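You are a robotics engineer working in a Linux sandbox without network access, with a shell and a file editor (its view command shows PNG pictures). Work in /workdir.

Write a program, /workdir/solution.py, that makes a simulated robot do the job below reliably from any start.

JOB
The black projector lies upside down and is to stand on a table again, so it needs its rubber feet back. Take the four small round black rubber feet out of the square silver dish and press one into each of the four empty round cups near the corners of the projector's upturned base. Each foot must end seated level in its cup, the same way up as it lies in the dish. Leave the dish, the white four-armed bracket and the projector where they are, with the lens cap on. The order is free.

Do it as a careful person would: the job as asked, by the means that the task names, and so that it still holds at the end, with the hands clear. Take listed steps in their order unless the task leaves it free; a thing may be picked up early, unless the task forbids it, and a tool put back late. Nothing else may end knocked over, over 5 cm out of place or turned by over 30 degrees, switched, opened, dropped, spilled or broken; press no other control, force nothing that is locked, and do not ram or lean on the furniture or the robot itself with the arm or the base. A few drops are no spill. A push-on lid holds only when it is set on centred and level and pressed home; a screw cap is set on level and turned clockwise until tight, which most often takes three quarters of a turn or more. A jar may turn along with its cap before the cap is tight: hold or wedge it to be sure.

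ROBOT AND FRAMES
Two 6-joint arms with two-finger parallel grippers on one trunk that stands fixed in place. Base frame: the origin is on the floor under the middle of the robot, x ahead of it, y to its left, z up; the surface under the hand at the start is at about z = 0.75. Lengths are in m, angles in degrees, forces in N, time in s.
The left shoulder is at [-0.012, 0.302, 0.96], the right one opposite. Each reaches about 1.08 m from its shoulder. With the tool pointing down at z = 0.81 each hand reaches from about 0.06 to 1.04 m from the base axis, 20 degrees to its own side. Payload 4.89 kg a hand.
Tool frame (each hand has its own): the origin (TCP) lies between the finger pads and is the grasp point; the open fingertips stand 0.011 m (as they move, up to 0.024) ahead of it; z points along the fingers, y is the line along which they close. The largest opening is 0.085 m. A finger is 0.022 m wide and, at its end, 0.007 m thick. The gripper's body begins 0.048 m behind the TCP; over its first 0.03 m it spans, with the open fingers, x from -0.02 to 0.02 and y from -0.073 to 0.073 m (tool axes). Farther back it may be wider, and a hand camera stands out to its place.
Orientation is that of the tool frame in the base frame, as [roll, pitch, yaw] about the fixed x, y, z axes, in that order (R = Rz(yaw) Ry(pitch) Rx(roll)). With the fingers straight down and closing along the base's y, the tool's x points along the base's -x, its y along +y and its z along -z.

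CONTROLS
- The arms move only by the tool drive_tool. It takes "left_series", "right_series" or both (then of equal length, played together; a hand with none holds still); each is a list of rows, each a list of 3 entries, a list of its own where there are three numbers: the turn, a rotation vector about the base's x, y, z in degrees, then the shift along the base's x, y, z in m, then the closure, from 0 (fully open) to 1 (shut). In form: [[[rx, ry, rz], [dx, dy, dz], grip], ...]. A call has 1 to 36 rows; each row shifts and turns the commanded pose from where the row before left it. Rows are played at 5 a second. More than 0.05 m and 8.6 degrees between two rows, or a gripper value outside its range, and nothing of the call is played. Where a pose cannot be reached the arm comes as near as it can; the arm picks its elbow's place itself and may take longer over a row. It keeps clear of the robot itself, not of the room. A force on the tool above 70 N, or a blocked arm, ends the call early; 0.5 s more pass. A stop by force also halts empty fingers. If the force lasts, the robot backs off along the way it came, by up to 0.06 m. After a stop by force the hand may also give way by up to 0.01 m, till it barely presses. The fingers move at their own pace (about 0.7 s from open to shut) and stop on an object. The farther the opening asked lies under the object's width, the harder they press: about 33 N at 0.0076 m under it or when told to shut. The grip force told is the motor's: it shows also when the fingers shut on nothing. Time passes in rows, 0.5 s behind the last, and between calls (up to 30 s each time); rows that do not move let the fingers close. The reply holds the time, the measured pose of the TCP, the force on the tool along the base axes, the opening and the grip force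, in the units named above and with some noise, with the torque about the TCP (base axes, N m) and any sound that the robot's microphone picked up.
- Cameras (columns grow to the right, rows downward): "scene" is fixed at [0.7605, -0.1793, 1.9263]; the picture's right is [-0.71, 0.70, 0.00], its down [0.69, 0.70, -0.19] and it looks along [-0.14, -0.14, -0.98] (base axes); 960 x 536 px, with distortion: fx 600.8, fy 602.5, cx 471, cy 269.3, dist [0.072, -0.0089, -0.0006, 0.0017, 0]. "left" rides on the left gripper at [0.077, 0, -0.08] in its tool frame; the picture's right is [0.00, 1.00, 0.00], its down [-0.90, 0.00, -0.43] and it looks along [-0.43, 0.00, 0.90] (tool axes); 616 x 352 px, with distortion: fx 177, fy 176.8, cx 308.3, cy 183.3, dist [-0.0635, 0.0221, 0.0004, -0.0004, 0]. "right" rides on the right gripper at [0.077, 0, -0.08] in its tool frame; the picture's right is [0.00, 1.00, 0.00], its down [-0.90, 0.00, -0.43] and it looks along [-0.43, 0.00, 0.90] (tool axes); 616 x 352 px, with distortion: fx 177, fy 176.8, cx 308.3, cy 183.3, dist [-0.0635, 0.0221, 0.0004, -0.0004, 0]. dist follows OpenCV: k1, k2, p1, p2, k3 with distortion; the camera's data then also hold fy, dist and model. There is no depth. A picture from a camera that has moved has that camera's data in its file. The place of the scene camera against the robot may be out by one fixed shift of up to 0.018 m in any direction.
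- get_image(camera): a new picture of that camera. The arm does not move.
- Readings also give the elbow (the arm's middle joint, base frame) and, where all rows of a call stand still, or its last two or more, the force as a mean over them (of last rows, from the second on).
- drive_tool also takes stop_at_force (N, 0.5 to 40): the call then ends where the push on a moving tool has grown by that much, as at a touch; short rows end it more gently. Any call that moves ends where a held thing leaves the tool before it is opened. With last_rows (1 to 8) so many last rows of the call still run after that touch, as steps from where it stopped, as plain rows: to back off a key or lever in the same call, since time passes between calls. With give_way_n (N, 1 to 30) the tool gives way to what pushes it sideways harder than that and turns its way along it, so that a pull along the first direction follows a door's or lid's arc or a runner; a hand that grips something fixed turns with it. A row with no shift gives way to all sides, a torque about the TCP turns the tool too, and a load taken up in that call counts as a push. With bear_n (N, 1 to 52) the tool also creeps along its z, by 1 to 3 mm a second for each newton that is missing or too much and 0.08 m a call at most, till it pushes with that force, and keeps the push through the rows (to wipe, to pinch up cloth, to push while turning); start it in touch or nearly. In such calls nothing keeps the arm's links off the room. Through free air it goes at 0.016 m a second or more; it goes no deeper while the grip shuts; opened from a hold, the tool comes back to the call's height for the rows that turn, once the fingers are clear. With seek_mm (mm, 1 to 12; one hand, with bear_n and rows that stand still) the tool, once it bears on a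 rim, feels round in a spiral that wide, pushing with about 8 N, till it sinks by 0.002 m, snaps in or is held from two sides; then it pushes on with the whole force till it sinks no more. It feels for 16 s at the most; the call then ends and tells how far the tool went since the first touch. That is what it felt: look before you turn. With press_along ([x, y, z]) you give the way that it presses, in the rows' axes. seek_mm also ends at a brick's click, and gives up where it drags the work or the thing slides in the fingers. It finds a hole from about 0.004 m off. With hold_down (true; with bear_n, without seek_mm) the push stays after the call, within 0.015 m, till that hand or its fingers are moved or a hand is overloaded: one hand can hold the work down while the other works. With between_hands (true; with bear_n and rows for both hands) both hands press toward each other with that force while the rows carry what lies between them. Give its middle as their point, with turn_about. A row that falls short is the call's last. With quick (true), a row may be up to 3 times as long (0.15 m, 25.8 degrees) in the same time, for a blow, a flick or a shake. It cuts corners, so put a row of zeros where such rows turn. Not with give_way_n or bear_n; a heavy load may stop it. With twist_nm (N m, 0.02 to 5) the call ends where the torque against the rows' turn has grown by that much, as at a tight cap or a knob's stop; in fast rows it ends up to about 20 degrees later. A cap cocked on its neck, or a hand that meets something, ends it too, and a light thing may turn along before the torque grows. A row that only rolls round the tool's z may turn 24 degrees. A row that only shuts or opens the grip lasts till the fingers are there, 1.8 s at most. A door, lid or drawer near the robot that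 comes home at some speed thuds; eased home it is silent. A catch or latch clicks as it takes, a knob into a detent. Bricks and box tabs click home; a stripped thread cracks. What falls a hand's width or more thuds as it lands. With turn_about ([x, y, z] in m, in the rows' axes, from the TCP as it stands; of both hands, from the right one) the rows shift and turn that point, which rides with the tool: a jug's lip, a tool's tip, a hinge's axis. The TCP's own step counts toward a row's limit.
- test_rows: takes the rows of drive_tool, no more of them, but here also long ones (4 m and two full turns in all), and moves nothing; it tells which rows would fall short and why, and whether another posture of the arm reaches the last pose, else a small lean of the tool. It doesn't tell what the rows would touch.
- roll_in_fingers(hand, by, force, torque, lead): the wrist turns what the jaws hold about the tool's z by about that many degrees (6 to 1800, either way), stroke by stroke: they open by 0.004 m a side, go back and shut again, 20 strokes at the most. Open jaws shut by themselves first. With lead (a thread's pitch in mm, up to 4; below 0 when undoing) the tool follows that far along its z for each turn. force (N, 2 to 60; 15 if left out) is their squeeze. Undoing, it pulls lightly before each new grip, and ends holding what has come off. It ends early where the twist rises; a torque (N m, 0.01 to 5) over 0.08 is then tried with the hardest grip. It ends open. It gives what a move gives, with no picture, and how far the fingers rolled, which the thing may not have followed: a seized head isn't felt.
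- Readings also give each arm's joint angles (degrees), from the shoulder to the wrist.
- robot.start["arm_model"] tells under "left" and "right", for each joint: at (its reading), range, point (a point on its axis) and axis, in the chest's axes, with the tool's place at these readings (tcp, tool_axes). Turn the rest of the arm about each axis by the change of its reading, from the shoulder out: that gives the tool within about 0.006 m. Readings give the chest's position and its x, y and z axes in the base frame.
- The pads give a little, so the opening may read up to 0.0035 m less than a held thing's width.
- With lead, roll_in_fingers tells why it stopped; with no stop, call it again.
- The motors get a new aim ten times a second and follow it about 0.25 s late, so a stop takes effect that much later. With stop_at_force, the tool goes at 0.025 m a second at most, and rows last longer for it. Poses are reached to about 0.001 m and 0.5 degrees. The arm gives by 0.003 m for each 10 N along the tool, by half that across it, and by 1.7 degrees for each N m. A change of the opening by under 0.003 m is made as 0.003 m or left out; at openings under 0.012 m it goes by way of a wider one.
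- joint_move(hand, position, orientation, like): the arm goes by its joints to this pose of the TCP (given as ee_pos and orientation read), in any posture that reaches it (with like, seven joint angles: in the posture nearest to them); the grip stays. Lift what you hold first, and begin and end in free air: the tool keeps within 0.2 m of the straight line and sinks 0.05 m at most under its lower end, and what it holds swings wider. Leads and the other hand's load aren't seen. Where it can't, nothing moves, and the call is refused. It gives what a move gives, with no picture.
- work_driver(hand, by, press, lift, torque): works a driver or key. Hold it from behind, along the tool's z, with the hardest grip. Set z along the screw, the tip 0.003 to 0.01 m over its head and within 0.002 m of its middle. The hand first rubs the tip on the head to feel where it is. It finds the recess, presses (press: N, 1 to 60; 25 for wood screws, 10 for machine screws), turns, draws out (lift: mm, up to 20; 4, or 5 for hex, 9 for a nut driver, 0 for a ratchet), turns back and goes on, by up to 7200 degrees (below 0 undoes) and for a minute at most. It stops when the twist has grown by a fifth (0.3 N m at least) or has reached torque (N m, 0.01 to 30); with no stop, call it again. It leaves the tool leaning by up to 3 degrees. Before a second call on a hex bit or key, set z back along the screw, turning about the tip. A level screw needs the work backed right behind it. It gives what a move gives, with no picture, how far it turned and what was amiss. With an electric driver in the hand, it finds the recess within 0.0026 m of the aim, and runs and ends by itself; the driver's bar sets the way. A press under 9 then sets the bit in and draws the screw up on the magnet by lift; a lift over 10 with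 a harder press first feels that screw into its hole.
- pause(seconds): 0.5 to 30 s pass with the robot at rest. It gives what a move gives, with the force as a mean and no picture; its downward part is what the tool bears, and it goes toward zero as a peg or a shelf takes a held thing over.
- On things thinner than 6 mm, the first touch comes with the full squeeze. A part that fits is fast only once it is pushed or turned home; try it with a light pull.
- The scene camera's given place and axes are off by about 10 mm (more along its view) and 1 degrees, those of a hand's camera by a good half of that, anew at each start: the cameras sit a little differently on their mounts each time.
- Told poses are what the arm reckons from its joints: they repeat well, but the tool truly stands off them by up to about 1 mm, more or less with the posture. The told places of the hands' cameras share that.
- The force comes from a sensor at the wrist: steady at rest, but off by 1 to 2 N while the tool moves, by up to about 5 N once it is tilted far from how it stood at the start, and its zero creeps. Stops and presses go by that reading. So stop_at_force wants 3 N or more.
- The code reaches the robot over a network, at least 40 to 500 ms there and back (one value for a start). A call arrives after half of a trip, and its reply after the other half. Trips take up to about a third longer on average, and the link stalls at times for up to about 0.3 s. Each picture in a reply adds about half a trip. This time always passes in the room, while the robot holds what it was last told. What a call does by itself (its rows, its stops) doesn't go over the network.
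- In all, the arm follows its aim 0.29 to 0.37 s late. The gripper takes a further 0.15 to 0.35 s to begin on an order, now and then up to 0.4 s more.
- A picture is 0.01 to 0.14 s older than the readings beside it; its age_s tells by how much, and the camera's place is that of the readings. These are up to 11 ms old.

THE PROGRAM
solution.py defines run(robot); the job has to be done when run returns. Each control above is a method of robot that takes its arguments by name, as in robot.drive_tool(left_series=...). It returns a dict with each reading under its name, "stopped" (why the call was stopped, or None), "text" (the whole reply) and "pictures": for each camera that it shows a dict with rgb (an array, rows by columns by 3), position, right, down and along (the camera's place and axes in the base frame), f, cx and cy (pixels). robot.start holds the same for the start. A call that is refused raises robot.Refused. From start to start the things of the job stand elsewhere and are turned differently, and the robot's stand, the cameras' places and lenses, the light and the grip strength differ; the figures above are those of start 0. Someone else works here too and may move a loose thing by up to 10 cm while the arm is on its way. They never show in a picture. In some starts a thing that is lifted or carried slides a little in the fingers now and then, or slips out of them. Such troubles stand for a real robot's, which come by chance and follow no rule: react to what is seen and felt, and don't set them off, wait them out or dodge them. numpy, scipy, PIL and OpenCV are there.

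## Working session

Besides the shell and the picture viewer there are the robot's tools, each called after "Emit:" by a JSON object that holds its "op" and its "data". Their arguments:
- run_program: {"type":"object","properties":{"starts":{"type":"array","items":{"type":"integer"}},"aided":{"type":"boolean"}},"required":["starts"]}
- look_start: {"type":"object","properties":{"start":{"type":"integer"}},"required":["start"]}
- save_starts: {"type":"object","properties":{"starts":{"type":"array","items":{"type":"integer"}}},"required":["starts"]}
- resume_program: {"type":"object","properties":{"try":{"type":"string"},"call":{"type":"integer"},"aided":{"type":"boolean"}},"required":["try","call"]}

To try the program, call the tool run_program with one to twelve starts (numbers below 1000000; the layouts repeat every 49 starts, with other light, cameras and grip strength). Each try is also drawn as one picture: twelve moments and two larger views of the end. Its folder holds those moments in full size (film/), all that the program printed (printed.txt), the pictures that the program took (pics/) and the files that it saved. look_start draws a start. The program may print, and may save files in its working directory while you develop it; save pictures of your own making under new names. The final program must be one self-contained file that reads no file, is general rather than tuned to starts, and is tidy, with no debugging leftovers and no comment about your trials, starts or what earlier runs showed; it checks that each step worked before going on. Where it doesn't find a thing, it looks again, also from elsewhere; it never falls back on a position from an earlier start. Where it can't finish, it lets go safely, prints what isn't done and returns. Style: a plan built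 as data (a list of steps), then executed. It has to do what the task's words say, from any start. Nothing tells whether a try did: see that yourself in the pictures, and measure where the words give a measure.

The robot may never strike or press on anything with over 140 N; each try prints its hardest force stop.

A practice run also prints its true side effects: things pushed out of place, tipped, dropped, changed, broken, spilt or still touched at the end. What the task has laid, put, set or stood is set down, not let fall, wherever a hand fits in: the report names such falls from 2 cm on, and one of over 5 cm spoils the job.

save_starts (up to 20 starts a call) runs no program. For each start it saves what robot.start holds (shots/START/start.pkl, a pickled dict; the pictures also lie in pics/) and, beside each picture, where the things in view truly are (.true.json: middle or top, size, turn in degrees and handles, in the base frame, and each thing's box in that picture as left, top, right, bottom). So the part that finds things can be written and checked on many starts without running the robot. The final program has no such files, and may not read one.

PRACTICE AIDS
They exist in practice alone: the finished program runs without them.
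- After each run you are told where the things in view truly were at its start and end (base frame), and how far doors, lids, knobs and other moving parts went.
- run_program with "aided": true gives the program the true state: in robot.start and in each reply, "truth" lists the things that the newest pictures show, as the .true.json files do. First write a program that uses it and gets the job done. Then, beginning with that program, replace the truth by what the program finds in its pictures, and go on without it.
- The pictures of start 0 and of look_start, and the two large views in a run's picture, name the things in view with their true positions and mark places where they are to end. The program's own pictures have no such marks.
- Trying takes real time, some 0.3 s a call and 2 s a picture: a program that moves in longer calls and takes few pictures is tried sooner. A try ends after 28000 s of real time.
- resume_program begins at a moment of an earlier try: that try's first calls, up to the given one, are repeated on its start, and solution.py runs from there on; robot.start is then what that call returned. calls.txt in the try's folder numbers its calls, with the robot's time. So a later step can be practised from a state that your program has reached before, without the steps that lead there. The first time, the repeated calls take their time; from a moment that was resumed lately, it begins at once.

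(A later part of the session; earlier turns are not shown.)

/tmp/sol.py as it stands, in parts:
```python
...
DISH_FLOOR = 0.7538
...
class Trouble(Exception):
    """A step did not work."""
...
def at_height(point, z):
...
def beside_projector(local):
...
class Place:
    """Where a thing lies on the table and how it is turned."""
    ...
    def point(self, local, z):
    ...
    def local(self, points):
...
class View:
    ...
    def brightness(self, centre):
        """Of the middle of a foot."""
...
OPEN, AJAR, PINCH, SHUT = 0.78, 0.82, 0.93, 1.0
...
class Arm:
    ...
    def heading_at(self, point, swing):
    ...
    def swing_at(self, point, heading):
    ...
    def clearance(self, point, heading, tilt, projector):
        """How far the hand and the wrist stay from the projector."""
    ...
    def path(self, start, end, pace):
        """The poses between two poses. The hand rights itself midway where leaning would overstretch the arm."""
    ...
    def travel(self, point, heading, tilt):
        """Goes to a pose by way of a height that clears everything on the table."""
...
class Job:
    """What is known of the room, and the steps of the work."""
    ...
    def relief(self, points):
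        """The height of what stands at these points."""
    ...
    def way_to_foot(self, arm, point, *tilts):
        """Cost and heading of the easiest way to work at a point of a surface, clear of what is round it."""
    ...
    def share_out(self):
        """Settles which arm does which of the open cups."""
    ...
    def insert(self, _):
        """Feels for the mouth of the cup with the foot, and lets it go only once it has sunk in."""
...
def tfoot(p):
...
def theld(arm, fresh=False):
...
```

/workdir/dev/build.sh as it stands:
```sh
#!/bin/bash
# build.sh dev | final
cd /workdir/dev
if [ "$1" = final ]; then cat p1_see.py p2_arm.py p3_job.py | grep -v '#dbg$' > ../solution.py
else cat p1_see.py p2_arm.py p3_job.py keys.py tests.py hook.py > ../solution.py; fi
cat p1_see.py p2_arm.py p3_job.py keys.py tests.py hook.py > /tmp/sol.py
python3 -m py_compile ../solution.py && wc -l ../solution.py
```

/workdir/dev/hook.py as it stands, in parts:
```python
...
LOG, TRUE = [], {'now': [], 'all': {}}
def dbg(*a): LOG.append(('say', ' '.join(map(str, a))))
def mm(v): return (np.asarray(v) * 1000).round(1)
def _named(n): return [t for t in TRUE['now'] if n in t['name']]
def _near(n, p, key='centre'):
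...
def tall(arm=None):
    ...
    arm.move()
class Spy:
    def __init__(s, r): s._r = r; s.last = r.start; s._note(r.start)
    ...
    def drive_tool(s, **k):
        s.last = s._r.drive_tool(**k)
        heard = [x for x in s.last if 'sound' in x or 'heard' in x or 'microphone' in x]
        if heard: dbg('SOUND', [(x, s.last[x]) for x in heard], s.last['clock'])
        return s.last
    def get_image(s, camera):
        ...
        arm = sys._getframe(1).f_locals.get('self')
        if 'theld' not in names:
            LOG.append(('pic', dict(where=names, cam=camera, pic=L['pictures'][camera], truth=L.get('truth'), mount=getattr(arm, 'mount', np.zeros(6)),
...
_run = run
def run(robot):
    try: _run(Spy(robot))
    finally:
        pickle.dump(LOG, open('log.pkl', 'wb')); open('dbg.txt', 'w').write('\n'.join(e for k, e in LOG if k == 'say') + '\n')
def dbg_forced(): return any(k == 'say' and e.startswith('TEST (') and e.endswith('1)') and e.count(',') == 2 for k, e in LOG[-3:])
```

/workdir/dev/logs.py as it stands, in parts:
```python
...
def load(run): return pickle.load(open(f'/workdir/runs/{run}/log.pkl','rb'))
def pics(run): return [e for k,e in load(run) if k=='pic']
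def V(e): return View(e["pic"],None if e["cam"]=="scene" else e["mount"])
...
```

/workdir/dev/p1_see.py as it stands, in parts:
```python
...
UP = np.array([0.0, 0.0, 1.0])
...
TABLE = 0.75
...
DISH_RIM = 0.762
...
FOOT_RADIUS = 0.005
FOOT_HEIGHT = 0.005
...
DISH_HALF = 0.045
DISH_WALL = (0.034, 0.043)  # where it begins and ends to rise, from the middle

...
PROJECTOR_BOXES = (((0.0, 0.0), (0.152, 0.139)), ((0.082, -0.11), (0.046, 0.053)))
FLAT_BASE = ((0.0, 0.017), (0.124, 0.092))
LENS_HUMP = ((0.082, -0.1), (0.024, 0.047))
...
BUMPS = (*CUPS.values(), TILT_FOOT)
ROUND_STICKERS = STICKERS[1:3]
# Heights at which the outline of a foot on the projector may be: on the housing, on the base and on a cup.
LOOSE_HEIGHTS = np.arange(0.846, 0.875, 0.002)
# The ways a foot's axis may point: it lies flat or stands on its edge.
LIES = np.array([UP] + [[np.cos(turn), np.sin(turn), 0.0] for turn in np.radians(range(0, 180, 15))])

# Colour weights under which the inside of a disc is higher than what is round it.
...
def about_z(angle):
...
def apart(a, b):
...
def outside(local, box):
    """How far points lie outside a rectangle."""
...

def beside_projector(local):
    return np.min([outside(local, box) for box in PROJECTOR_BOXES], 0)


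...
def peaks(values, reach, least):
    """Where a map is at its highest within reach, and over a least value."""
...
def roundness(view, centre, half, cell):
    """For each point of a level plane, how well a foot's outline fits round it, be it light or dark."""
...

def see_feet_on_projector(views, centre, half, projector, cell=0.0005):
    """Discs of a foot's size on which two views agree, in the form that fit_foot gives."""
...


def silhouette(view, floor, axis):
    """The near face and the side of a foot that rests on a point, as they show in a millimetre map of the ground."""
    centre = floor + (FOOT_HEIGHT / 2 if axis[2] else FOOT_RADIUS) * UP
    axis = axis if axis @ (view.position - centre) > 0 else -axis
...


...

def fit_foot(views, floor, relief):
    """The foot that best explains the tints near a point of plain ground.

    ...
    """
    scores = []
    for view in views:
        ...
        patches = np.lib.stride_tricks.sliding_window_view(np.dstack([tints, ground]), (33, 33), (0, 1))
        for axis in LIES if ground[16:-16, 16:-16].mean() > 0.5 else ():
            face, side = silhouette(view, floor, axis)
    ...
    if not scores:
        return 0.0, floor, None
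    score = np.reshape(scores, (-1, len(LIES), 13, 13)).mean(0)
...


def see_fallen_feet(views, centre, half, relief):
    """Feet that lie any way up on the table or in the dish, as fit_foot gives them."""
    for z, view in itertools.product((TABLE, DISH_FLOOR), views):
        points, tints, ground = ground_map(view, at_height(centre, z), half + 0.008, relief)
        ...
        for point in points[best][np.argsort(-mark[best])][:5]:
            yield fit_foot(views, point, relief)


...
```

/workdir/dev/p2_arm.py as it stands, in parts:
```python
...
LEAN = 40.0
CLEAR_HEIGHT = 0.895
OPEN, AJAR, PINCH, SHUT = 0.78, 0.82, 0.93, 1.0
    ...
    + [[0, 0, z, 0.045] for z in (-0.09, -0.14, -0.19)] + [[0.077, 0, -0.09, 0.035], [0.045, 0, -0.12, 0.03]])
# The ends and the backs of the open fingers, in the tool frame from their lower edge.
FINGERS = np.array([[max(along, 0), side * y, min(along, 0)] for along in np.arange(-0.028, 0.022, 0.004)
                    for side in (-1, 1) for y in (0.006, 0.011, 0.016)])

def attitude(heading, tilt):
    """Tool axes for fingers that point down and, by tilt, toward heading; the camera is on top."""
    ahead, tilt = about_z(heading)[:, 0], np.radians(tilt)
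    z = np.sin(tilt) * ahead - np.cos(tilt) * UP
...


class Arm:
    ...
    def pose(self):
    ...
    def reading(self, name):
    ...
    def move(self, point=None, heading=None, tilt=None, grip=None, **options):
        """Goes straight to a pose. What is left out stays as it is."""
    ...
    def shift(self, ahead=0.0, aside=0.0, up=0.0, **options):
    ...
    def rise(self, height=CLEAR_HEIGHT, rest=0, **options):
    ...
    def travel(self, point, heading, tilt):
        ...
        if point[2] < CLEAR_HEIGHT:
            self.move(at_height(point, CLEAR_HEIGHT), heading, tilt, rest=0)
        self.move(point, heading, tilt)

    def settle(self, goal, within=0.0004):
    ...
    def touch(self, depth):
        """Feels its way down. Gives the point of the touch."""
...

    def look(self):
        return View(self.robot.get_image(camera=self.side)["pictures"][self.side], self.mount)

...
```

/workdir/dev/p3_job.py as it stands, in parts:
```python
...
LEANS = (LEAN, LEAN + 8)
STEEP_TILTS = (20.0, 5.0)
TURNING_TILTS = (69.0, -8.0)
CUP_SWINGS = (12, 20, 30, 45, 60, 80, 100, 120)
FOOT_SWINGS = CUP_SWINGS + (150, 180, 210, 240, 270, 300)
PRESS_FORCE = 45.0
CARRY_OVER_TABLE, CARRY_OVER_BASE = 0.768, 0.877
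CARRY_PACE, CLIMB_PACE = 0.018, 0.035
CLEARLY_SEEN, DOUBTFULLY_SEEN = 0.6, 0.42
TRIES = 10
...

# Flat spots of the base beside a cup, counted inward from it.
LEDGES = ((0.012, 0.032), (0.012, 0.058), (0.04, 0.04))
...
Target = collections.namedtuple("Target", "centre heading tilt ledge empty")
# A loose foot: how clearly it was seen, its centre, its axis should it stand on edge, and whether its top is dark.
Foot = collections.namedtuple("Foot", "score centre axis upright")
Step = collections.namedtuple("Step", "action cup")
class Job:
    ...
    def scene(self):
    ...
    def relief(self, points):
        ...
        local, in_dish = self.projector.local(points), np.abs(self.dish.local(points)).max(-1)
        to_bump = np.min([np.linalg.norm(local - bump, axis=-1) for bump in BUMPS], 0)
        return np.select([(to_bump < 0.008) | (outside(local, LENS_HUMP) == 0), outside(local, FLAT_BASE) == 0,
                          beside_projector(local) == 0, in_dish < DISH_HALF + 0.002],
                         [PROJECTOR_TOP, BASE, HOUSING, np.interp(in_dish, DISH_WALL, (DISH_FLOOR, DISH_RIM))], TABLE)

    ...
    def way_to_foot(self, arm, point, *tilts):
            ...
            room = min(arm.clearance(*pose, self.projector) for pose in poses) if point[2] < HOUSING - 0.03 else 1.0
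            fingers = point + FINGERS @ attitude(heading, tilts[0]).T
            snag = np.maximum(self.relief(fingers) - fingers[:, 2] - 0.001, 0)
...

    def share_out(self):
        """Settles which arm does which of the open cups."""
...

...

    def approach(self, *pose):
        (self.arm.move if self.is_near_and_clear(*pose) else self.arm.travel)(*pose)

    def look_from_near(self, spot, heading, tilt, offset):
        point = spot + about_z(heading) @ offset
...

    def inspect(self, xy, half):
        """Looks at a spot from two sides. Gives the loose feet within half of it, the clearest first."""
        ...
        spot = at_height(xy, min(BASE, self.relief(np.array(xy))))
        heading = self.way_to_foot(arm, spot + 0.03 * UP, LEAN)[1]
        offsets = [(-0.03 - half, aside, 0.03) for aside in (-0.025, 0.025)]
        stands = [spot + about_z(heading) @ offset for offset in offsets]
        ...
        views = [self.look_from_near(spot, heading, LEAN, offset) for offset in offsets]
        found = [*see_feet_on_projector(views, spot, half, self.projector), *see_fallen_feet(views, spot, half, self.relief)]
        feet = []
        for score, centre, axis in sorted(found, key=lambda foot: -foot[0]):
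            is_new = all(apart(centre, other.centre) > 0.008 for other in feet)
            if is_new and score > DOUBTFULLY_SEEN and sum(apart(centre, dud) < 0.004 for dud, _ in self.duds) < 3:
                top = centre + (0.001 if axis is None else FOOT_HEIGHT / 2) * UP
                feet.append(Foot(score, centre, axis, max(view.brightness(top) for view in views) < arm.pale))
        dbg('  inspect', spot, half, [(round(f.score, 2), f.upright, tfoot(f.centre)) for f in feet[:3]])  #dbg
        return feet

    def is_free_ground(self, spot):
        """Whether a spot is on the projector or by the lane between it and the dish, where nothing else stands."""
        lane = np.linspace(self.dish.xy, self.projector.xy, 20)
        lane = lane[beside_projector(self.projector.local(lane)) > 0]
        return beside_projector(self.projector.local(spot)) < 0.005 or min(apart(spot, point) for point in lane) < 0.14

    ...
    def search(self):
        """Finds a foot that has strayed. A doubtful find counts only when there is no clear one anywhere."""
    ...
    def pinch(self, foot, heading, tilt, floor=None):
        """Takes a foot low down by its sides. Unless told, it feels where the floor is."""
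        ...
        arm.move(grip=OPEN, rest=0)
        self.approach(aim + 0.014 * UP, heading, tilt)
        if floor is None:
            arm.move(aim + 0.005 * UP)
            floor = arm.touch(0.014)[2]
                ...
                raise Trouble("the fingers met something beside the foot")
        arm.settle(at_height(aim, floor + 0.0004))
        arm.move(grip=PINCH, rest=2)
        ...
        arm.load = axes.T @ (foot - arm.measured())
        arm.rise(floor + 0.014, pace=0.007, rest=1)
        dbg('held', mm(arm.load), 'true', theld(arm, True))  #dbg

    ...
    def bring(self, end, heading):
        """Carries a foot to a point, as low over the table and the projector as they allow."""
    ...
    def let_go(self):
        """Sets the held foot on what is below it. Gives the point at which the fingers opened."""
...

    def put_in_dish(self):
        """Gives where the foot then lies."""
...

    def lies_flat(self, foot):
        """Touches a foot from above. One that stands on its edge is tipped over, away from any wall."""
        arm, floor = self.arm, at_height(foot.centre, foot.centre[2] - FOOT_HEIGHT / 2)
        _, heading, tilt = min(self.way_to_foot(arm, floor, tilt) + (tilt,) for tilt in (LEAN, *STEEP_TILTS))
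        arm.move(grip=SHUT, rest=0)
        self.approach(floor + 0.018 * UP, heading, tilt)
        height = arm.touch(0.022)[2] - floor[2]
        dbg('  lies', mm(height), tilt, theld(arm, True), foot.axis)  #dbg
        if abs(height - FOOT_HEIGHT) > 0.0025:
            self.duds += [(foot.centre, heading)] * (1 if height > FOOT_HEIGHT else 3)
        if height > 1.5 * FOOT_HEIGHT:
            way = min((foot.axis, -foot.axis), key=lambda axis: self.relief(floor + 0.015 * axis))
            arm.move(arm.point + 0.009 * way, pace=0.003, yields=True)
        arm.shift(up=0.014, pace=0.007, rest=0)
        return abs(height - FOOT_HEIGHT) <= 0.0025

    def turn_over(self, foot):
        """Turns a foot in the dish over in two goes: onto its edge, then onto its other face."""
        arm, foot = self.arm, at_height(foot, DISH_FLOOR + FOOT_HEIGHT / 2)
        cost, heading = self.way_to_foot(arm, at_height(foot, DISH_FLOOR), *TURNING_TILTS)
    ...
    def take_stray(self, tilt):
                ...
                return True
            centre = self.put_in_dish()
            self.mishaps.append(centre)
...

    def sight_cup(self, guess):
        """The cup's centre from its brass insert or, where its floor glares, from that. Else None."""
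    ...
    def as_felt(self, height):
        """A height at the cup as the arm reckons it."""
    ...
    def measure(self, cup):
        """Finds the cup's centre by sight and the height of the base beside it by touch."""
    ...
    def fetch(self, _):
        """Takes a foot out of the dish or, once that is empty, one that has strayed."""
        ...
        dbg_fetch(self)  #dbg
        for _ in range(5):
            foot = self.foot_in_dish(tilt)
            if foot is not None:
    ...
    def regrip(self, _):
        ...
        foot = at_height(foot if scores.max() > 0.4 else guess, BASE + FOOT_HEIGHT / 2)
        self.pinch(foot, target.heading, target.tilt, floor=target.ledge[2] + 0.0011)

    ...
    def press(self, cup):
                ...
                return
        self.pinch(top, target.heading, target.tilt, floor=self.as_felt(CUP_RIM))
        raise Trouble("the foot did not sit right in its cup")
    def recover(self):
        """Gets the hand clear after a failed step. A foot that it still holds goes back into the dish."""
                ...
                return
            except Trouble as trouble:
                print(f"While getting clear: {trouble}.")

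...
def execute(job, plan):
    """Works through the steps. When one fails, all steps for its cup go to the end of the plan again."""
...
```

```bash
cd /workdir; cat dev/keys.py | cut -c1-200 | head -3; cat > dev/t_bench.py <<'E'
import sys,pickle,json,glob; sys.path[:0]=['/tmp','/workdir/dev']
import sol; from sol import *
sol.FOOT_SWINGS=(12,)+tuple(range(20,310,10))
class R:
    def __init__(s,n): s.start=pickle.load(open(f'/workdir/shots/{n}/start.pkl','rb'))
def job(n):
    j=Job(R(n)); T={}
    for f in glob.glob(f'/workdir/shots/{n}/pics/*.true.json'):
        d=json.load(open(f)); d=d if isinstance(d,list) else next(v for v in d.values() if isinstance(v,list))
        T.update({t['name']:t for t in d})
    j.dish=Place(T['screw dish']['centre'],T['screw dish']['yaw']); j.projector=Place(T['projector']['centre'],T['projector']['yaw']); j.T=T
    return j
if __name__=='__main__':
    j=job(13); a=j.arms[1]
    print('hit', [round(a.clearance(np.array([.638,0,.798]),a.heading_at([.638,0],s),5,j.projector),3) for s in range(20,310,40)], j.way_to_foot(a,np.array([.638,0,.75]),5.0))
    for n in range(40):
        j=job(n); j.share_out(); used=set(a.side[0] for a in j.shares.values()); out=[]
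        for a in j.arms:
            c,h=j.way_to_foot(a,j.dish.point((0,0),DISH_FLOOR),69,-8)
            if a.side[0] in used and c>1.0: out.append('%s %.1f/%d'%(a.side[0],c,a.swing_at(j.dish.xy,h)))
        if out: print(n,used,out,[round(j.way_to_foot(a,j.dish.point((0,0),DISH_FLOOR),69,-8)[0],1) for a in j.arms], (j.projector.xy-j.dish.xy).round(2))
E
time python3 dev/t_bench.py
```

```text
KEYS = {0: [0.636, -0.359, -171.0], 1: [0.627, 0.297, -3.0], 2: [0.885, -0.01, -80.0], 3: [0.821, -0.05, -81.0], 4: [0.613, -0.33, -164.0], 5: [0.87, 0.163, -82.0], 6: [0.915, -0.046, -78.0], 7: [0.59
hit [-0.02, -0.02, -0.008, -0.001, -0.015, -0.02, -0.02, -0.015] (np.float64(4.290178015819737), np.float64(-156.01676261902838))
3 {'r'} ['r 1.1/240'] [np.float64(1.1), np.float64(1.3)] [ 0.24 -0.05]
9 {'l'} ['l 1.1/250'] [np.float64(0.2), np.float64(1.1)] [0.08 0.32]
12 {'l'} ['l 1.9/160'] [np.float64(0.3), np.float64(1.9)] [0.12 0.25]
13 {'l'} ['l 1.5/250'] [np.float64(1.2), np.float64(1.5)] [0.25 0.13]
16 {'l', 'r'} ['r 2.1/130', 'l 2.1/110'] [np.float64(2.1), np.float64(2.1)] [ 0.05 -0.24]
23 {'l'} ['l 1.1/240'] [np.float64(0.8), np.float64(1.1)] [0.29 0.05]
25 {'l'} ['l 1.6/240'] [np.float64(0.8), np.float64(1.6)] [0.27 0.12]
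30 {'r'} ['r 1.3/120'] [np.float64(1.3), np.float64(1.6)] [0.12 0.25]
32 {'l'} ['l 1.6/230'] [np.float64(1.8), np.float64(1.6)] [0.26 0.05]
36 {'l'} ['l 1.3/120'] [np.float64(0.3), np.float64(1.3)] [0.06 0.32]
38 {'l'} ['l 1.9/260'] [np.float64(1.7), np.float64(1.9)] [0.26 0.11]
39 {'r'} ['r 1.1/110'] [np.float64(1.1), np.float64(2.6)] [0.05 0.25]
real	0m17.968s
user	0m17.980s
sys	0m0.092s
```

```bash
cd /workdir; cat > /tmp/t.py <<'E'
import sys; sys.path.insert(0,'/workdir/dev')
from t_bench import *
sol.FINGERS=np.vstack([FINGERS,[[-0.026,y,z] for y in (-.025,0,.025) for z in (-.08,-.095,-.11)]])
for n in (3,9,12,13,16,23,25,30,32,36,38,39):
    j=job(n); j.share_out()
    for a in set(j.shares.values()):
        res=[]
        for d in ((0,0),(0,.09),(0,-.09),(0,.13),(0,-.13),(.09,0),(.09,.09),(.09,-.09),(0,.18),(0,-.18)):
            p=j.dish.xy+d; p=at_height(p,j.relief(p))
            if beside_projector(j.projector.local(p))<.05: continue
            c,h=j.way_to_foot(a,p,69,-8); res.append((round(float(c),2),d,round(a.swing_at(p,h))))
        print(n,a.side[0],res[0][0],sorted(res)[:3])
E
time python3 /tmp/t.py
```

```text
3 r 1.1 [(0.85, (0, -0.18), 80), (1.1, (0, 0), 240), (1.27, (0, -0.09), 240)]
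9 l 1.11 [(0.89, (0, -0.09), 260), (0.9, (0, -0.13), 260), (0.97, (0, -0.18), 90)]
12 l 1.87 [(0.94, (0, -0.09), 260), (1.13, (0, -0.18), 270), (1.13, (0, -0.13), 270)]
13 l 1.51 [(0.62, (0, 0.18), 80), (0.9, (0, -0.13), 260), (1.13, (0, -0.18), 270)]
16 r 2.07 [(0.65, (0, 0.09), 250), (0.65, (0, 0.13), 250), (0.89, (0, 0.18), 260)]
16 l 2.09 [(0.17, (0, 0.18), 110), (0.18, (0, 0.13), 110), (0.19, (0, 0.09), 110)]
23 l 1.12 [(0.18, (0, 0.18), 110), (0.33, (0, 0.13), 90), (0.5, (0, 0.09), 80)]
25 l 1.64 [(0.37, (0, 0.18), 90), (0.9, (0, -0.13), 260), (1.13, (0, -0.18), 270)]
30 r 1.31 [(0.16, (0, -0.09), 110), (0.18, (0, -0.13), 110), (0.2, (0, -0.18), 100)]
32 l 1.65 [(0.2, (0, 0.18), 100), (0.39, (0, 0.13), 90), (0.64, (0, 0.09), 80)]
36 l 1.25 [(0.5, (0, -0.18), 90), (0.51, (0, -0.13), 100), (0.64, (0, -0.09), 100)]
38 l 1.89 [(0.36, (0, 0.18), 90), (0.76, (0, 0.13), 90), (1.13, (0, -0.18), 270)]
39 r 1.08 [(0.16, (0, -0.18), 120), (0.17, (0, -0.13), 110), (0.18, (0, -0.09), 110)]
real	0m8.455s
user	0m8.559s
sys	0m0.062s
```

```bash
cd /workdir/dev; cp p1_see.py p1_v4.py; cp p2_arm.py p2_v4.py; cp p3_job.py p3_v4.py; cat > /tmp/ed.py <<'E'
def sub(s,a,b):
    assert s.count(a)==1,(s.count(a),a); return s.replace(a,b)
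def between(s,a,b,new):
    assert s.count(a)==1,(s.count(a),a); i=s.index(a); j=s.index(b,i); return s[:i]+new+s[j:]
E
cat > /tmp/e.py <<'E'
from ed import *
s=open('p1_see.py').read()
s=sub(s,'''# The ways a foot's axis may point: it lies flat or stands on its edge.
LIES = np.array([UP] + [[np.cos(turn), np.sin(turn), 0.0] for turn in np.radians(range(0, 180, 15))])
''','''# The ways in which the axis of a foot on its edge may point.
EDGE_AXES = np.array([[np.cos(turn), np.sin(turn), 0.0] for turn in np.radians(range(0, 180, 15))])
''')
s=sub(s,'''# Heights at which the outline of a foot on the projector may be: on the housing, on the base and on a cup.
LOOSE_HEIGHTS = np.arange(0.846, 0.875, 0.002)
''','''# Heights at which a foot on the projector may rest: on the housing, on the base and on a cup.
PERCHES = np.arange(0.842, 0.871, 0.002)
''')
s=between(s,'def see_feet_on_projector','def silhouette','''def see_flat_feet(views, centre, half, dish, projector, cell=0.0005):
    """Discs of a foot's size on which two views agree: the score and the centre of each."""
    is_by_projector = beside_projector(projector.local(centre)) < 1.5 * half
    for floor in (TABLE, DISH_FLOOR, *(PERCHES if is_by_projector else ())):
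        (points, first), (_, second) = (roundness(view, at_height(centre, floor + 0.004), half, cell) for view in views)
        local = projector.local(points)
        if floor > DISH_RIM:
            to_lookalike = np.min([np.linalg.norm(local - spot, axis=-1) for spot in (*BUMPS, *ROUND_STICKERS)], 0)
            possible = (beside_projector(local) < 0.005) & (outside(local, PROJECTOR_BOXES[1]) > 0) & (to_lookalike > 0.006)
        else:
            in_dish = np.abs(dish.local(points)).max(-1) < DISH_HALF - 0.003
            possible = (beside_projector(local) > 0) & (in_dish == (floor == DISH_FLOOR))
        score = possible * (first + second + np.minimum(first, second)) / 3
        best = peaks(score, 0.004 / cell, 0.35)
        yield from ((value, at_height(point, floor + FOOT_HEIGHT / 2), None) for value, point in zip(score[best], points[best]))


''')
s=sub(s,'''"""The near face and the side of a foot that rests on a point, as they show in a millimetre map of the ground."""
    centre = floor + (FOOT_HEIGHT / 2 if axis[2] else FOOT_RADIUS) * UP''','''"""The near face and the side of a foot on its edge, as they show in a millimetre map of the ground."""
    centre = floor + FOOT_RADIUS * UP''')
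s=between(s,'def fit_foot','    scores = []','''def fit_foot_on_edge(views, floor, relief):
    """The score, place and axis of the foot on its edge that best explains the tints near a point of plain ground."""
''')
s=sub(s,'for axis in LIES if','for axis in EDGE_AXES if')
s=between(s,'        return 0.0, floor, None','    for z, view in','''        return 0.0, floor, EDGE_AXES[0]
    score = np.reshape(scores, (-1, len(EDGE_AXES), 13, 13)).mean(0)
    axis, row, column = np.unravel_index(score.argmax(), score.shape)
    return score.max(), points[16 + row, 16 + column] + FOOT_HEIGHT / 2 * UP, EDGE_AXES[axis]


def see_feet_on_edge(views, centre, half, relief):
    """What may be feet that stand on their edge on the table or in the dish."""
''')
s=sub(s,'yield fit_foot(views','yield fit_foot_on_edge(views')
open('p1_see.py','w').write(s)
E
PYTHONPATH=/tmp python3 /tmp/e.py && ./build.sh dev; cat > t_flat.py <<'E'
import sys; sys.path.insert(0,'/workdir/dev')
from logs import *
from multiprocessing import Pool
import collections
def one(run):
    P=[e for e in pics(run) if 'inspect' in e['where']]; out=[]; j=Job.__new__(Job); T={}; seen=set()
    for e in pics(run)[:30]: T.update({t['name']:t for t in e['truth'] or []})
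    for a,b in zip(P[::2],P[1::2]):
        for e in (a,b): T.update({t['name']:t for t in e['truth'] or []})
        j.dish=Place(T['screw dish']['centre'],0); j.projector=Place(T['projector']['centre'],T['projector']['yaw'])
        mid=(a['point']+b['point'])/2; key=tuple((mid*100).round()); 
        if key in seen: continue
        seen.add(key); ax=about_z(a['heading'])[:,0]; c=mid+ax*0.065; half=0.045; c[2]=j.relief(c)
        F={tuple(t['centre']):t['tilt'] for e in (a,b) for t in e['truth'] or [] if 'rubber' in t['name']}
        v=[V(a),V(b)]
        for kind,found in (('flat',see_flat_feet(v,c,half,j.dish,j.projector)),('edge',see_feet_on_edge(v,c,half,j.relief))):
            got=[]
            for s,p,_ in sorted(found,key=lambda f:-f[0]):
                if s<.35 or any(apart(p,q)<.008 for q in got): continue
                got.append(p); n=min(F,key=lambda f:apart(f,p),default=None)
                what='false' if n is None or apart(n,p)>.008 else 'onedge' if 45<F[n]<135 else 'flat'
                where='proj' if p[2]>.8 else 'dish' if np.abs(j.dish.local(p)).max()<.052 else 'table'
                out.append((kind,what,where,s,0 if what=='false' else apart(n,p)*1000,run,round(a['clock']),p.round(3)))
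    return out
if __name__=='__main__':
    R=collections.defaultdict(list)
    for o in Pool(6).map(one,sys.argv[1:]):
        for x in o: R[x[:3]].append(x[3:])
    for k,a in sorted(R.items()):
        s=np.array([x[:2] for x in a]); print(k,len(a),np.percentile(s[:,0],[0,10,50,90,100]).round(2),'err',np.percentile(s[:,1],[50,90,100]).round(1), max(a,key=lambda x:x[0])[2:] if k[1]=='false' else '')
E
nproc; time python3 t_flat.py 023_start1 023_start3 023_start14 023_start13 019_start8 2>&1 | tail -20
```

```text
1366 ../solution.py
2
Still running in the background as job /tmp/bash_jobs.1000/5a6602595d1b (pid 7091).
```

```bash
cd /workdir/dev; cat > /tmp/e.py <<'E'
from ed import *
s=open('p2_arm.py').read()
s=between(s,'# The ends and the backs','\n\ndef attitude','''# The ends and the backs of the open fingers and the underside of the hand, in the tool frame from the fingertips' edge.
UNDERSIDE = np.array([[max(along, 0), side * y, min(along, 0)] for along in np.arange(-0.028, 0.022, 0.004)
                      for side in (-1, 1) for y in (0.006, 0.011, 0.016)]
                     + list(itertools.product([-0.026], (-0.025, 0, 0.025), (-0.08, -0.095, -0.11))))
''')
s=sub(s,'''            self.move(at_height(point, CLEAR_HEIGHT), heading, tilt, rest=0)
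        self.move(point, heading, tilt)
''','''            self.move(at_height(point, CLEAR_HEIGHT), heading, tilt, rest=0)
        self.move(point, heading, tilt, pace=0.02 if point[2] < CLEAR_HEIGHT else 0.04)
''')
s=sub(s,'''    def look(self):''','''    def weigh(self):
        self.move(rest=8)
        return -self.reading("ft_force")[2]

    def look(self):''')
open('p2_arm.py','w').write(s)

s=open('p3_job.py').read()
s=sub(s,'STEEP_TILTS = (20.0, 5.0)\n','OTHER_TILTS = (58.0, 20.0, 5.0)\n')
s=sub(s,'FOOT_SWINGS = CUP_SWINGS + (150, 180, 210, 240, 270, 300)','FOOT_SWINGS = (12, *range(20, 310, 10))\nIMPOSSIBLE = 10.0  # the cost of a pose that leaves the hand no room')
s=sub(s,'PRESS_FORCE = 45.0\n','PRESS_FORCE = 45.0\nDISH_WEIGHT = 0.6\n')
s=sub(s,'''# Flat spots of the base''','''# Spots on which to turn a foot over, from the middle of the dish.
BENCHES = ((0, 0), (0.015, 0.1), (0.015, -0.1), (0.015, 0.14), (0.015, -0.14), (0.015, 0.18), (0.015, -0.18))
# Flat spots of the base''')
s=sub(s,'''# A loose foot: how clearly it was seen, its centre, its axis should it stand on edge, and whether its top is dark.''','''# A loose foot: how clearly it was seen, its centre, its axis if it seems to stand on edge, and whether its top is dark.''')
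s=between(s,'            fingers = point + FINGERS','    def share_out','''            underside = point + UNDERSIDE @ attitude(heading, tilts[0]).T
            snag = np.maximum(self.relief(underside) - underside[:, 2] - 0.001, 0)
            failed = sum(apart(point, dud) < 0.006 and abs(heading - way) < 15 for dud, way in self.duds)
            strain = max(arm.strain(*pose) for pose in poses + [(at_height(point, CLEAR_HEIGHT), heading, LEAN)])
            ways.append((strain + abs(swing - 20) / 1000 + 0.4 * failed + max(0.0, 0.03 - room) / 0.025
                         + (snag.max() + 3 * snag.mean()) / 0.008 + IMPOSSIBLE * (room < 0.004 or strain > 1.3), heading))
        return min(ways)

    def way_to_stray(self, foot, tilt):
        """Heading and tilt at which to get at a stray foot; that tilt is liked best."""
        floor = foot - FOOT_HEIGHT / 2 * UP
        ways = [self.way_to_foot(self.arm, floor, lean) + (lean,) for lean in (tilt, *OTHER_TILTS)]
        cost, heading, tilt = min(ways, key=lambda way: way[0] + 0.3 * (way[2] != tilt))
        dbg('  way', round(cost, 2), round(self.arm.swing_at(foot, heading)), round(heading), tilt)  #dbg
        if cost > IMPOSSIBLE:
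            self.duds += [(foot, heading)] * 3
            raise Trouble("the stray foot is out of reach")
        return heading, tilt

    def bench(self):
        """The best spot on which to turn a foot over, and the heading for that."""
        spots = [at_height(xy, self.relief(xy)) for xy in self.dish.xy + BENCHES]
        ways = [self.way_to_foot(self.arm, spot, *TURNING_TILTS) + (spot,) for spot in spots if spot[2] < DISH_RIM]
        cost, heading, spot = min(ways, key=lambda way: way[0] + apart(way[2], self.dish.xy))
        dbg('  bench', round(cost, 2), mm(spot[:2] - self.dish.xy), round(self.arm.swing_at(spot, heading)))  #dbg
        if cost > IMPOSSIBLE:
            raise Trouble("there is no room to turn a foot over")
        return spot, heading

''')
s=sub(s,'''    def approach(self, *pose):
''','''    def approach(self, *pose):
        if pose[0][2] < HOUSING - 0.02 and self.arm.clearance(*pose, self.projector) < 0.002:
            raise Trouble("there is no room for the hand beside the projector")
''')
s=between(s,'        found = [*see_feet_on_projector','        dbg(\'  inspect','''        feet = []
        for found in (see_flat_feet(views, spot, half, self.dish, self.projector), see_feet_on_edge(views, spot, half, self.relief)):
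            for score, centre, axis in sorted(found, key=lambda foot: -foot[0]):
                is_new = all(apart(centre, other.centre) > 0.01 for other in feet)
                is_dud = sum(apart(centre, dud) < 0.004 for dud, _ in self.duds) >= 3
                if is_new and not is_dud and score > (DOUBTFULLY_SEEN if axis is not None else SEEN_FLAT):
                    feet.append(Foot(score, centre, axis, max(view.brightness(centre + 0.002 * UP) for view in views) < arm.pale))
''')
s=sub(s,"[(round(f.score, 2), f.upright, tfoot(f.centre)) for f in feet[:3]]","[('F' if f.axis is None else 'E', float(round(f.score, 2)), int(f.upright), tfoot(f.centre)) for f in feet[:3]]")
s=sub(s,'''        lane = lane[beside_projector(self.projector.local(lane)) > 0]
''','''        lane = [self.dish.xy, *lane[beside_projector(self.projector.local(lane)) > 0]]
''')
s=sub(s,'''        self.approach(aim + 0.014 * UP, heading, tilt)
        if floor is None:''','''        self.approach(aim + 0.014 * UP, heading, tilt)
        idle = arm.weigh()
        if floor is None:''')
s=sub(s,'floor + 0.0004))','floor + 0.0008))')
s=sub(s,'floor=target.ledge[2] + 0.0011','floor=target.ledge[2] + 0.0007')
s=sub(s,'floor=self.as_felt(CUP_RIM))','floor=self.as_felt(CUP_RIM) - 0.0003)')
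s=sub(s,'''        arm.rise(floor + 0.014, pace=0.007, rest=1)
''','''        arm.rise(floor + 0.014, pace=0.007)
        weight = arm.weigh() - idle
        dbg('weight', round(weight, 2))  #dbg
        if weight > 0.55 * DISH_WEIGHT:
            self.let_go()
            raise Trouble("something came up with the foot")
''')
s=between(s,'    def put_in_dish','    def sight_cup','''    def put_down(self, spot):
        """Sets the held foot down in the dish or on the table."""
        arm, above = self.arm, at_height(spot, CARRY_OVER_TABLE)
        heading = arm.heading_at(spot, arm.swing_at(arm.point, arm.heading))
        if arm.clearance(spot, heading, arm.tilt, self.projector) < 0.015 or arm.strain(spot, heading, arm.tilt) > 1:
            cost, heading = self.way_to_foot(arm, spot, arm.tilt)
            if cost > IMPOSSIBLE:
                raise Trouble("there is no room to set the foot down")
        self.bring(above, heading)
        self.mishaps.append(self.let_go())

    def tip_over(self, foot):
        """Touches what seems a foot on its edge. If it is one, it is tipped over, away from any wall."""
        arm, floor = self.arm, foot.centre - FOOT_HEIGHT / 2 * UP
        heading, tilt = self.way_to_stray(foot.centre, LEAN)
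        arm.move(grip=SHUT, rest=0)
        self.approach(floor + 0.018 * UP, heading, tilt)
        height = arm.touch(0.022)[2] - floor[2]
        dbg('  lies', mm(height), tilt, theld(arm, True), foot.axis)  #dbg
        is_on_edge = 1.5 * FOOT_HEIGHT < height < 2.4 * FOOT_HEIGHT
        self.duds += [(foot.centre, heading)] * (1 if is_on_edge else 3)
        if is_on_edge:
            way = min((foot.axis, -foot.axis), key=lambda axis: self.relief(floor + 0.015 * axis) - 0.001 * axis[0])
            arm.move(arm.point + 0.009 * way, pace=0.003, yields=True)
        arm.shift(up=0.014, pace=0.007, rest=0)

    def turn_over(self, foot, bench, heading):
        """Turns a foot onto its edge and, unless it falls flat by itself, on from there."""
        arm, ahead = self.arm, about_z(heading)[:, 0]
        for _ in range(2):
            self.pinch(foot, heading, TURNING_TILTS[0])
            arm.move(at_height(bench, CARRY_OVER_TABLE + 0.002) - 0.004 * ahead, tilt=TURNING_TILTS[1], pace=0.03)
            foot = at_height(self.let_go(), foot[2]) + 0.003 * ahead
            self.mishaps.append(foot)
            dbg('  turned', theld(arm, True))  #dbg
            if any(seen.axis is None for seen in self.inspect(foot, 0.02, heading)):
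                return

    def take_stray(self, tilt):
        """Takes up a stray foot if it is fit to be carried as it lies. Else it is brought a step nearer to that."""
        foot = self.search()
        self.mishaps.append(foot.centre)
        if foot.axis is not None:
            self.tip_over(foot)
            return False
        bench, heading = (self.dish.point((0, 0), DISH_FLOOR), None) if foot.upright else self.bench()
        if not foot.upright and apart(foot.centre, bench) < 0.012:
            self.turn_over(foot.centre, bench, heading)
            return False
        self.pinch(foot.centre, *self.way_to_stray(foot.centre, tilt))
        if foot.upright and self.arm.tilt == tilt:
            return True
        self.put_down(bench)
        return False

''')
s=sub(s,'''    def inspect(self, xy, half):''','''    def inspect(self, xy, half, heading=None):''')
s=sub(s,'''        heading = self.way_to_foot(arm, spot + 0.03 * UP, LEAN)[1]
''','''        if heading is None:
            heading = self.way_to_foot(arm, spot + 0.03 * UP, LEAN)[1]
''')
s=sub(s,'self.put_in_dish()','self.put_down(self.dish.point((0, 0), DISH_FLOOR))')
s=sub(s,'for _ in range(5):\n            foot = self.foot_in_dish','for _ in range(7):\n            foot = self.foot_in_dish')
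s=sub(s,'except Trouble as trouble:\n            print(f"{step','except (Trouble, ValueError) as trouble:\n            print(f"{step')
open('p3_job.py','w').write(s)
E
PYTHONPATH=/tmp python3 /tmp/e.py; cat /tmp/bash_jobs.1000/5a6602595d1b/stdout
```

```text
1366 ../solution.py
2
```

```bash
cat /tmp/bash_jobs.1000/5a6602595d1b/stdout; top -bn1 | head -15 | cut -c1-110; free -m
```

```text
1366 ../solution.py
2
top - 03:20:06 up 17:37,  0 users,  load average: 0.01, 0.38, 0.73
Tasks: 91 total, 1 running, 90 sleep, 0 d-sleep, 0 stopped, 0 zombie
%Cpu(s):  0.0 us,  0.0 sy,  0.0 ni,100.0 id,  0.0 wa,  0.0 hi,  0.0 si,  0.0 st 
MiB Mem :   3984.7 total,   3219.7 free,    846.1 used,     86.0 buff/cache     
MiB Swap:      0.0 total,      0.0 free,      0.0 used.   3138.6 avail Mem 

  PID USER      PR  NI    VIRT    RES    SHR S  %CPU  %MEM     TIME+ COMMAND
    1 root      10 -10   65924  13652   9952 S   0.0   0.3   3:09.40 process_a+
    2 root      20   0       0      0      0 S   0.0   0.0   0:00.00 kthreadd
    3 root      20   0       0      0      0 S   0.0   0.0   0:00.00 pool_work+
    4 root       0 -20       0      0      0 I   0.0   0.0   0:00.00 kworker/R+
    5 root       0 -20       0      0      0 I   0.0   0.0   0:00.00 kworker/R+
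    6 root       0 -20       0      0      0 I   0.0   0.0   0:00.00 kworker/R+
    7 root       0 -20       0      0      0 I   0.0   0.0   0:00.00 kworker/R+
    8 root       0 -20       0      0      0 I   0.0   0.0   0:00.00 kworker/R+
               total        used        free      shared  buff/cache   available
Mem:            3984         846        3219          13          86        3138
Swap:              0           0           0
```

```bash
kill -- -$(cat /tmp/bash_jobs.1000/5a6602595d1b/pid); cd /workdir/dev; ls -la ../runs/023*/log.pkl | awk '{print $5/1e6,$9}'; df -h /workdir | tail -1; sed -i 's/Pool(6).map(one,sys.argv\[1:\])/map(one,sys.argv[1:])/; s/    P=\[e for e in pics(run) if/    ALL=pics(run); P=[e for e in ALL if/; s/for e in pics(run)\[:30\]/for e in ALL[:30]/' t_flat.py; time timeout 550 python3 t_flat.py 023_start1 023_start3 023_start14 023_start13 019_start8 2>&1 | tail -20
```

```text
781.289 ../runs/023_start1/log.pkl
414.833 ../runs/023_start13/log.pkl
700.736 ../runs/023_start14/log.pkl
247.749 ../runs/023_start2/log.pkl
1027.84 ../runs/023_start3/log.pkl
352.742 ../runs/023_start4/log.pkl
/dev/vda        252G   11G   71G  13% /
('edge', 'false', 'dish') 25 [0.35 0.36 0.38 0.52 0.65] err [0. 0. 0.] ('023_start3', 432, array([0.609, 0.016, 0.756]))
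('edge', 'false', 'table') 250 [0.35 0.36 0.39 0.48 0.78] err [0. 0. 0.] ('023_start3', 432, array([ 0.641, -0.006,  0.752]))
('edge', 'flat', 'dish') 41 [0.39 0.46 0.56 0.73 0.84] err [3.9 5.7 7.6] 
('edge', 'flat', 'table') 15 [0.55 0.57 0.63 0.72 0.75] err [1.4 2.8 3.6] 
('edge', 'onedge', 'table') 17 [0.47 0.5  0.63 0.72 0.77] err [1.3 2.  2.6] 
('flat', 'false', 'dish') 46 [0.35 0.36 0.39 0.46 0.52] err [0. 0. 0.] ('023_start3', 790, array([0.616, 0.036, 0.756]))
('flat', 'false', 'proj') 1113 [0.35 0.36 0.41 0.55 0.89] err [0. 0. 0.] ('023_start14', 677, array([0.552, 0.205, 0.87 ]))
('flat', 'false', 'table') 78 [0.35 0.35 0.38 0.45 0.97] err [0. 0. 0.] ('023_start3', 432, array([ 0.641, -0.005,  0.752]))
('flat', 'flat', 'dish') 44 [0.4  0.54 0.62 0.7  0.74] err [1.3 2.  2.4] 
('flat', 'flat', 'proj') 24 [0.37 0.38 0.42 0.59 0.69] err [5.8 7.  7.9] 
('flat', 'flat', 'table') 14 [0.75 0.75 0.85 0.91 0.93] err [1.1 2.2 2.9] 
('flat', 'onedge', 'table') 6 [0.37 0.38 0.44 0.56 0.6 ] err [1.9 2.7 2.8] 
real	8m16.824s
user	8m14.119s
sys	0m2.419s
```

```bash
cd /workdir/dev; rm ../runs/023_start{2,4}/log.pkl; cat > /tmp/e.py <<'E'
from ed import *
s=open('p1_see.py').read()
s=sub(s,'''            to_lookalike = np.min([np.linalg.norm(local - spot, axis=-1) for spot in (*BUMPS, *ROUND_STICKERS)], 0)
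            possible = (beside_projector(local) < 0.005) & (outside(local, PROJECTOR_BOXES[1]) > 0) & (to_lookalike > 0.006)
''','''            possible = ((beside_projector(local) < 0.005) & (outside(local, PROJECTOR_BOXES[1]) > 0)
                        & (to_nearest(local, BUMPS) > 0.009) & (to_nearest(local, ROUND_STICKERS) > 0.006))
''')
s=sub(s,'''def beside_projector(local):''','''def to_nearest(local, spots):
    return np.min([np.linalg.norm(local - spot, axis=-1) for spot in spots], 0)


def beside_projector(local):''')
s=sub(s,'DISH_WALL = (0.034, 0.043)','DISH_WALL = (0.037, 0.044)')
open('p1_see.py','w').write(s)
s=open('p3_job.py').read()
s=sub(s,'''        to_bump = np.min([np.linalg.norm(local - bump, axis=-1) for bump in BUMPS], 0)
        return np.select([(to_bump < 0.008) | (outside(local, LENS_HUMP) == 0), outside(local, FLAT_BASE) == 0,
''','''        return np.select([(to_nearest(local, BUMPS) < 0.008) | (outside(local, LENS_HUMP) == 0), outside(local, FLAT_BASE) == 0,
''')
s=sub(s,'CLEARLY_SEEN, DOUBTFULLY_SEEN = 0.6, 0.42','SURELY_SEEN, CLEARLY_SEEN, SEEN_FLAT, SEEN_ON_EDGE = 0.72, 0.58, 0.48, 0.44')
s=sub(s,'(DOUBTFULLY_SEEN if axis is not None else SEEN_FLAT)','(SEEN_FLAT if axis is None else SEEN_ON_EDGE)')
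s=between(s,'    def tip_over','    def turn_over','''    def lies_flat(self, foot):
        """Touches a foot from above. One that stands on its edge is tipped over, away from any wall."""
        arm, floor = self.arm, foot.centre - FOOT_HEIGHT / 2 * UP
        heading, tilt = self.way_to_stray(foot.centre, LEAN)
        arm.move(grip=SHUT, rest=0)
        self.approach(floor + 0.018 * UP, heading, tilt)
        height = arm.touch(0.026)[2] - floor[2]
        dbg('  lies', mm(height), tilt, theld(arm, True), foot.axis)  #dbg
        is_flat, is_on_edge = (abs(height - size) < 0.0025 for size in (FOOT_HEIGHT, 2 * FOOT_RADIUS))
        if not is_flat:
            self.duds += [(foot.centre, heading)] * (1 if is_on_edge else 3)
        if is_on_edge:
            axis = about_z(heading)[:, 0] if foot.axis is None else foot.axis
            way = min((axis, -axis), key=lambda way: self.relief(floor + 0.015 * way) - 0.001 * way[0])
            arm.move(arm.point + 0.009 * way, pace=0.003, yields=True)
        arm.shift(up=0.014, pace=0.007, rest=0)
        return is_flat

''')
s=between(s,'        if foot.axis is not None:\n            self.tip_over','        self.put_down(bench)','''        if (foot.axis is not None or foot.score < SURELY_SEEN) and not self.lies_flat(foot):
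            return False
        bench, heading = (self.dish.point((0, 0), DISH_FLOOR), None) if foot.upright else self.bench()
        if foot.axis is None and not foot.upright and apart(foot.centre, bench) < 0.012:
            self.turn_over(foot.centre, bench, heading)
            return False
        self.pinch(foot.centre, *self.way_to_stray(foot.centre, tilt))
        if foot.axis is None and foot.upright and self.arm.tilt == tilt:
            return True
''')
s=sub(s,'if any(seen.axis is None for seen in self.inspect(foot, 0.02, heading)):','if any(seen.axis is None and seen.score > CLEARLY_SEEN for seen in self.inspect(foot, 0.02, heading)):')
open('p3_job.py','w').write(s)
s=open('hook.py').read()
s=sub(s,'''        s.last = s._r.drive_tool(**k)
''','''        s.last = s._r.drive_tool(**k)
        if s.last['clock'] > LIMIT: raise TimeUp
''')
s=sub(s,'class Spy:','class TimeUp(Exception): pass\nclass Spy:')
s=sub(s,'''    try: _run(Spy(robot))
''','''    try: _run(Spy(robot))
    except TimeUp: print('time up')
''')
s=sub(s,"if 'theld' not in names:","if 'theld' not in names and 'tall' not in names:")
s=sub(s,"def _named(n): return [t for t in TRUE['now'] if n in t['name']]","def _named(n): return [t for t in TRUE['now'] if n in t['name']]")
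open('hook.py','w').write(s)
E
PYTHONPATH=/tmp python3 /tmp/e.py
cat > tests.py <<'E'
TESTS = {}
LIMIT = 2000
def run(robot):
    global print
    print = lambda *a: dbg('PRINT', *a)
    job = Job(robot); execute(job, [Step(Job.prepare, None)]); arm = job.arm
    rng = np.random.default_rng(int(job.projector.xy[0] * 1000))
    job.shares = {c: a for c, a in job.shares.items() if a is arm}; cup = next(iter(job.shares))
    job.measure(cup); away = -np.sign(job.projector.xy[1] - job.dish.xy[1])
    for k in range(3):
        job.fetch(cup); spot = job.dish.point((0, 0), TABLE) + [0.02 + 0.03 * k, away * 0.3, 0]
        arm.rise(0.775); arm.move(at_height(spot, 0.77), pace=0.03)
        try: job.let_go()
        except Trouble: pass
        arm.rise()
    job.first_scene = job.scene(); job.fetch(cup)
    for n in range(20):
        kind = ('wall', 'high', 'high', 'projector', 'high', 'outwall')[(n + int(job.projector.xy[0] * 1000)) % 6]
        try:
            for _ in range(300):
                t = rng.uniform(-1, 1); q = about_z(90 * rng.integers(4))[:2, :2]
                xy = job.dish.xy + (q @ [0.032, 0.024 * t] if kind == 'wall' else q @ [0.056, 0.03 * t] if kind == 'outwall' else rng.uniform(-0.2, 0.2, 2))
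                b = beside_projector(job.projector.local(xy))
                if xy[0] > job.dish.xy[0] - (0.035 if kind == 'wall' else 0.01) and job.is_free_ground(xy) and (0.015 < b < 0.04 if kind == 'projector' else b > 0.03) and (kind != 'high' or apart(xy, job.dish.xy) < 0.12): break
            z = 0.877 if kind in ('high', 'projector') else 0.772
            h = job.way_to_foot(arm, at_height(xy, z if z > .8 else .76), arm.tilt)[1]
            arm.travel(at_height(xy, CLEAR_HEIGHT), h, arm.tilt)
            while arm.clearance(at_height(xy, z), h, arm.tilt, job.projector) < 0.008 and z < .88: z += 0.01
            arm.move(at_height(xy, z), pace=0.02); arm.move(grip=OPEN, rest=3)
        except Trouble as e: dbg('setup', e)
        job.mishaps = [arm.point]; job.duds = []; job.vain_searches = 0; t0 = arm.reply['clock']; arm.rise()
        dbg('CASE', n, kind, mm(xy - job.dish.xy), 'z', round(z, 3))
        for tries in range(4):
            try: job.fetch(cup); break
            except Trouble as e: dbg('TROUBLE', e, tall(arm)); job.recover()
        else: dbg('RESULT', kind, 'FAILED'); return
        dbg('RESULT', kind, tries, round(arm.reply['clock'] - t0), theld(arm, True))
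E
./build.sh dev
```

```text
1443 ../solution.py
```

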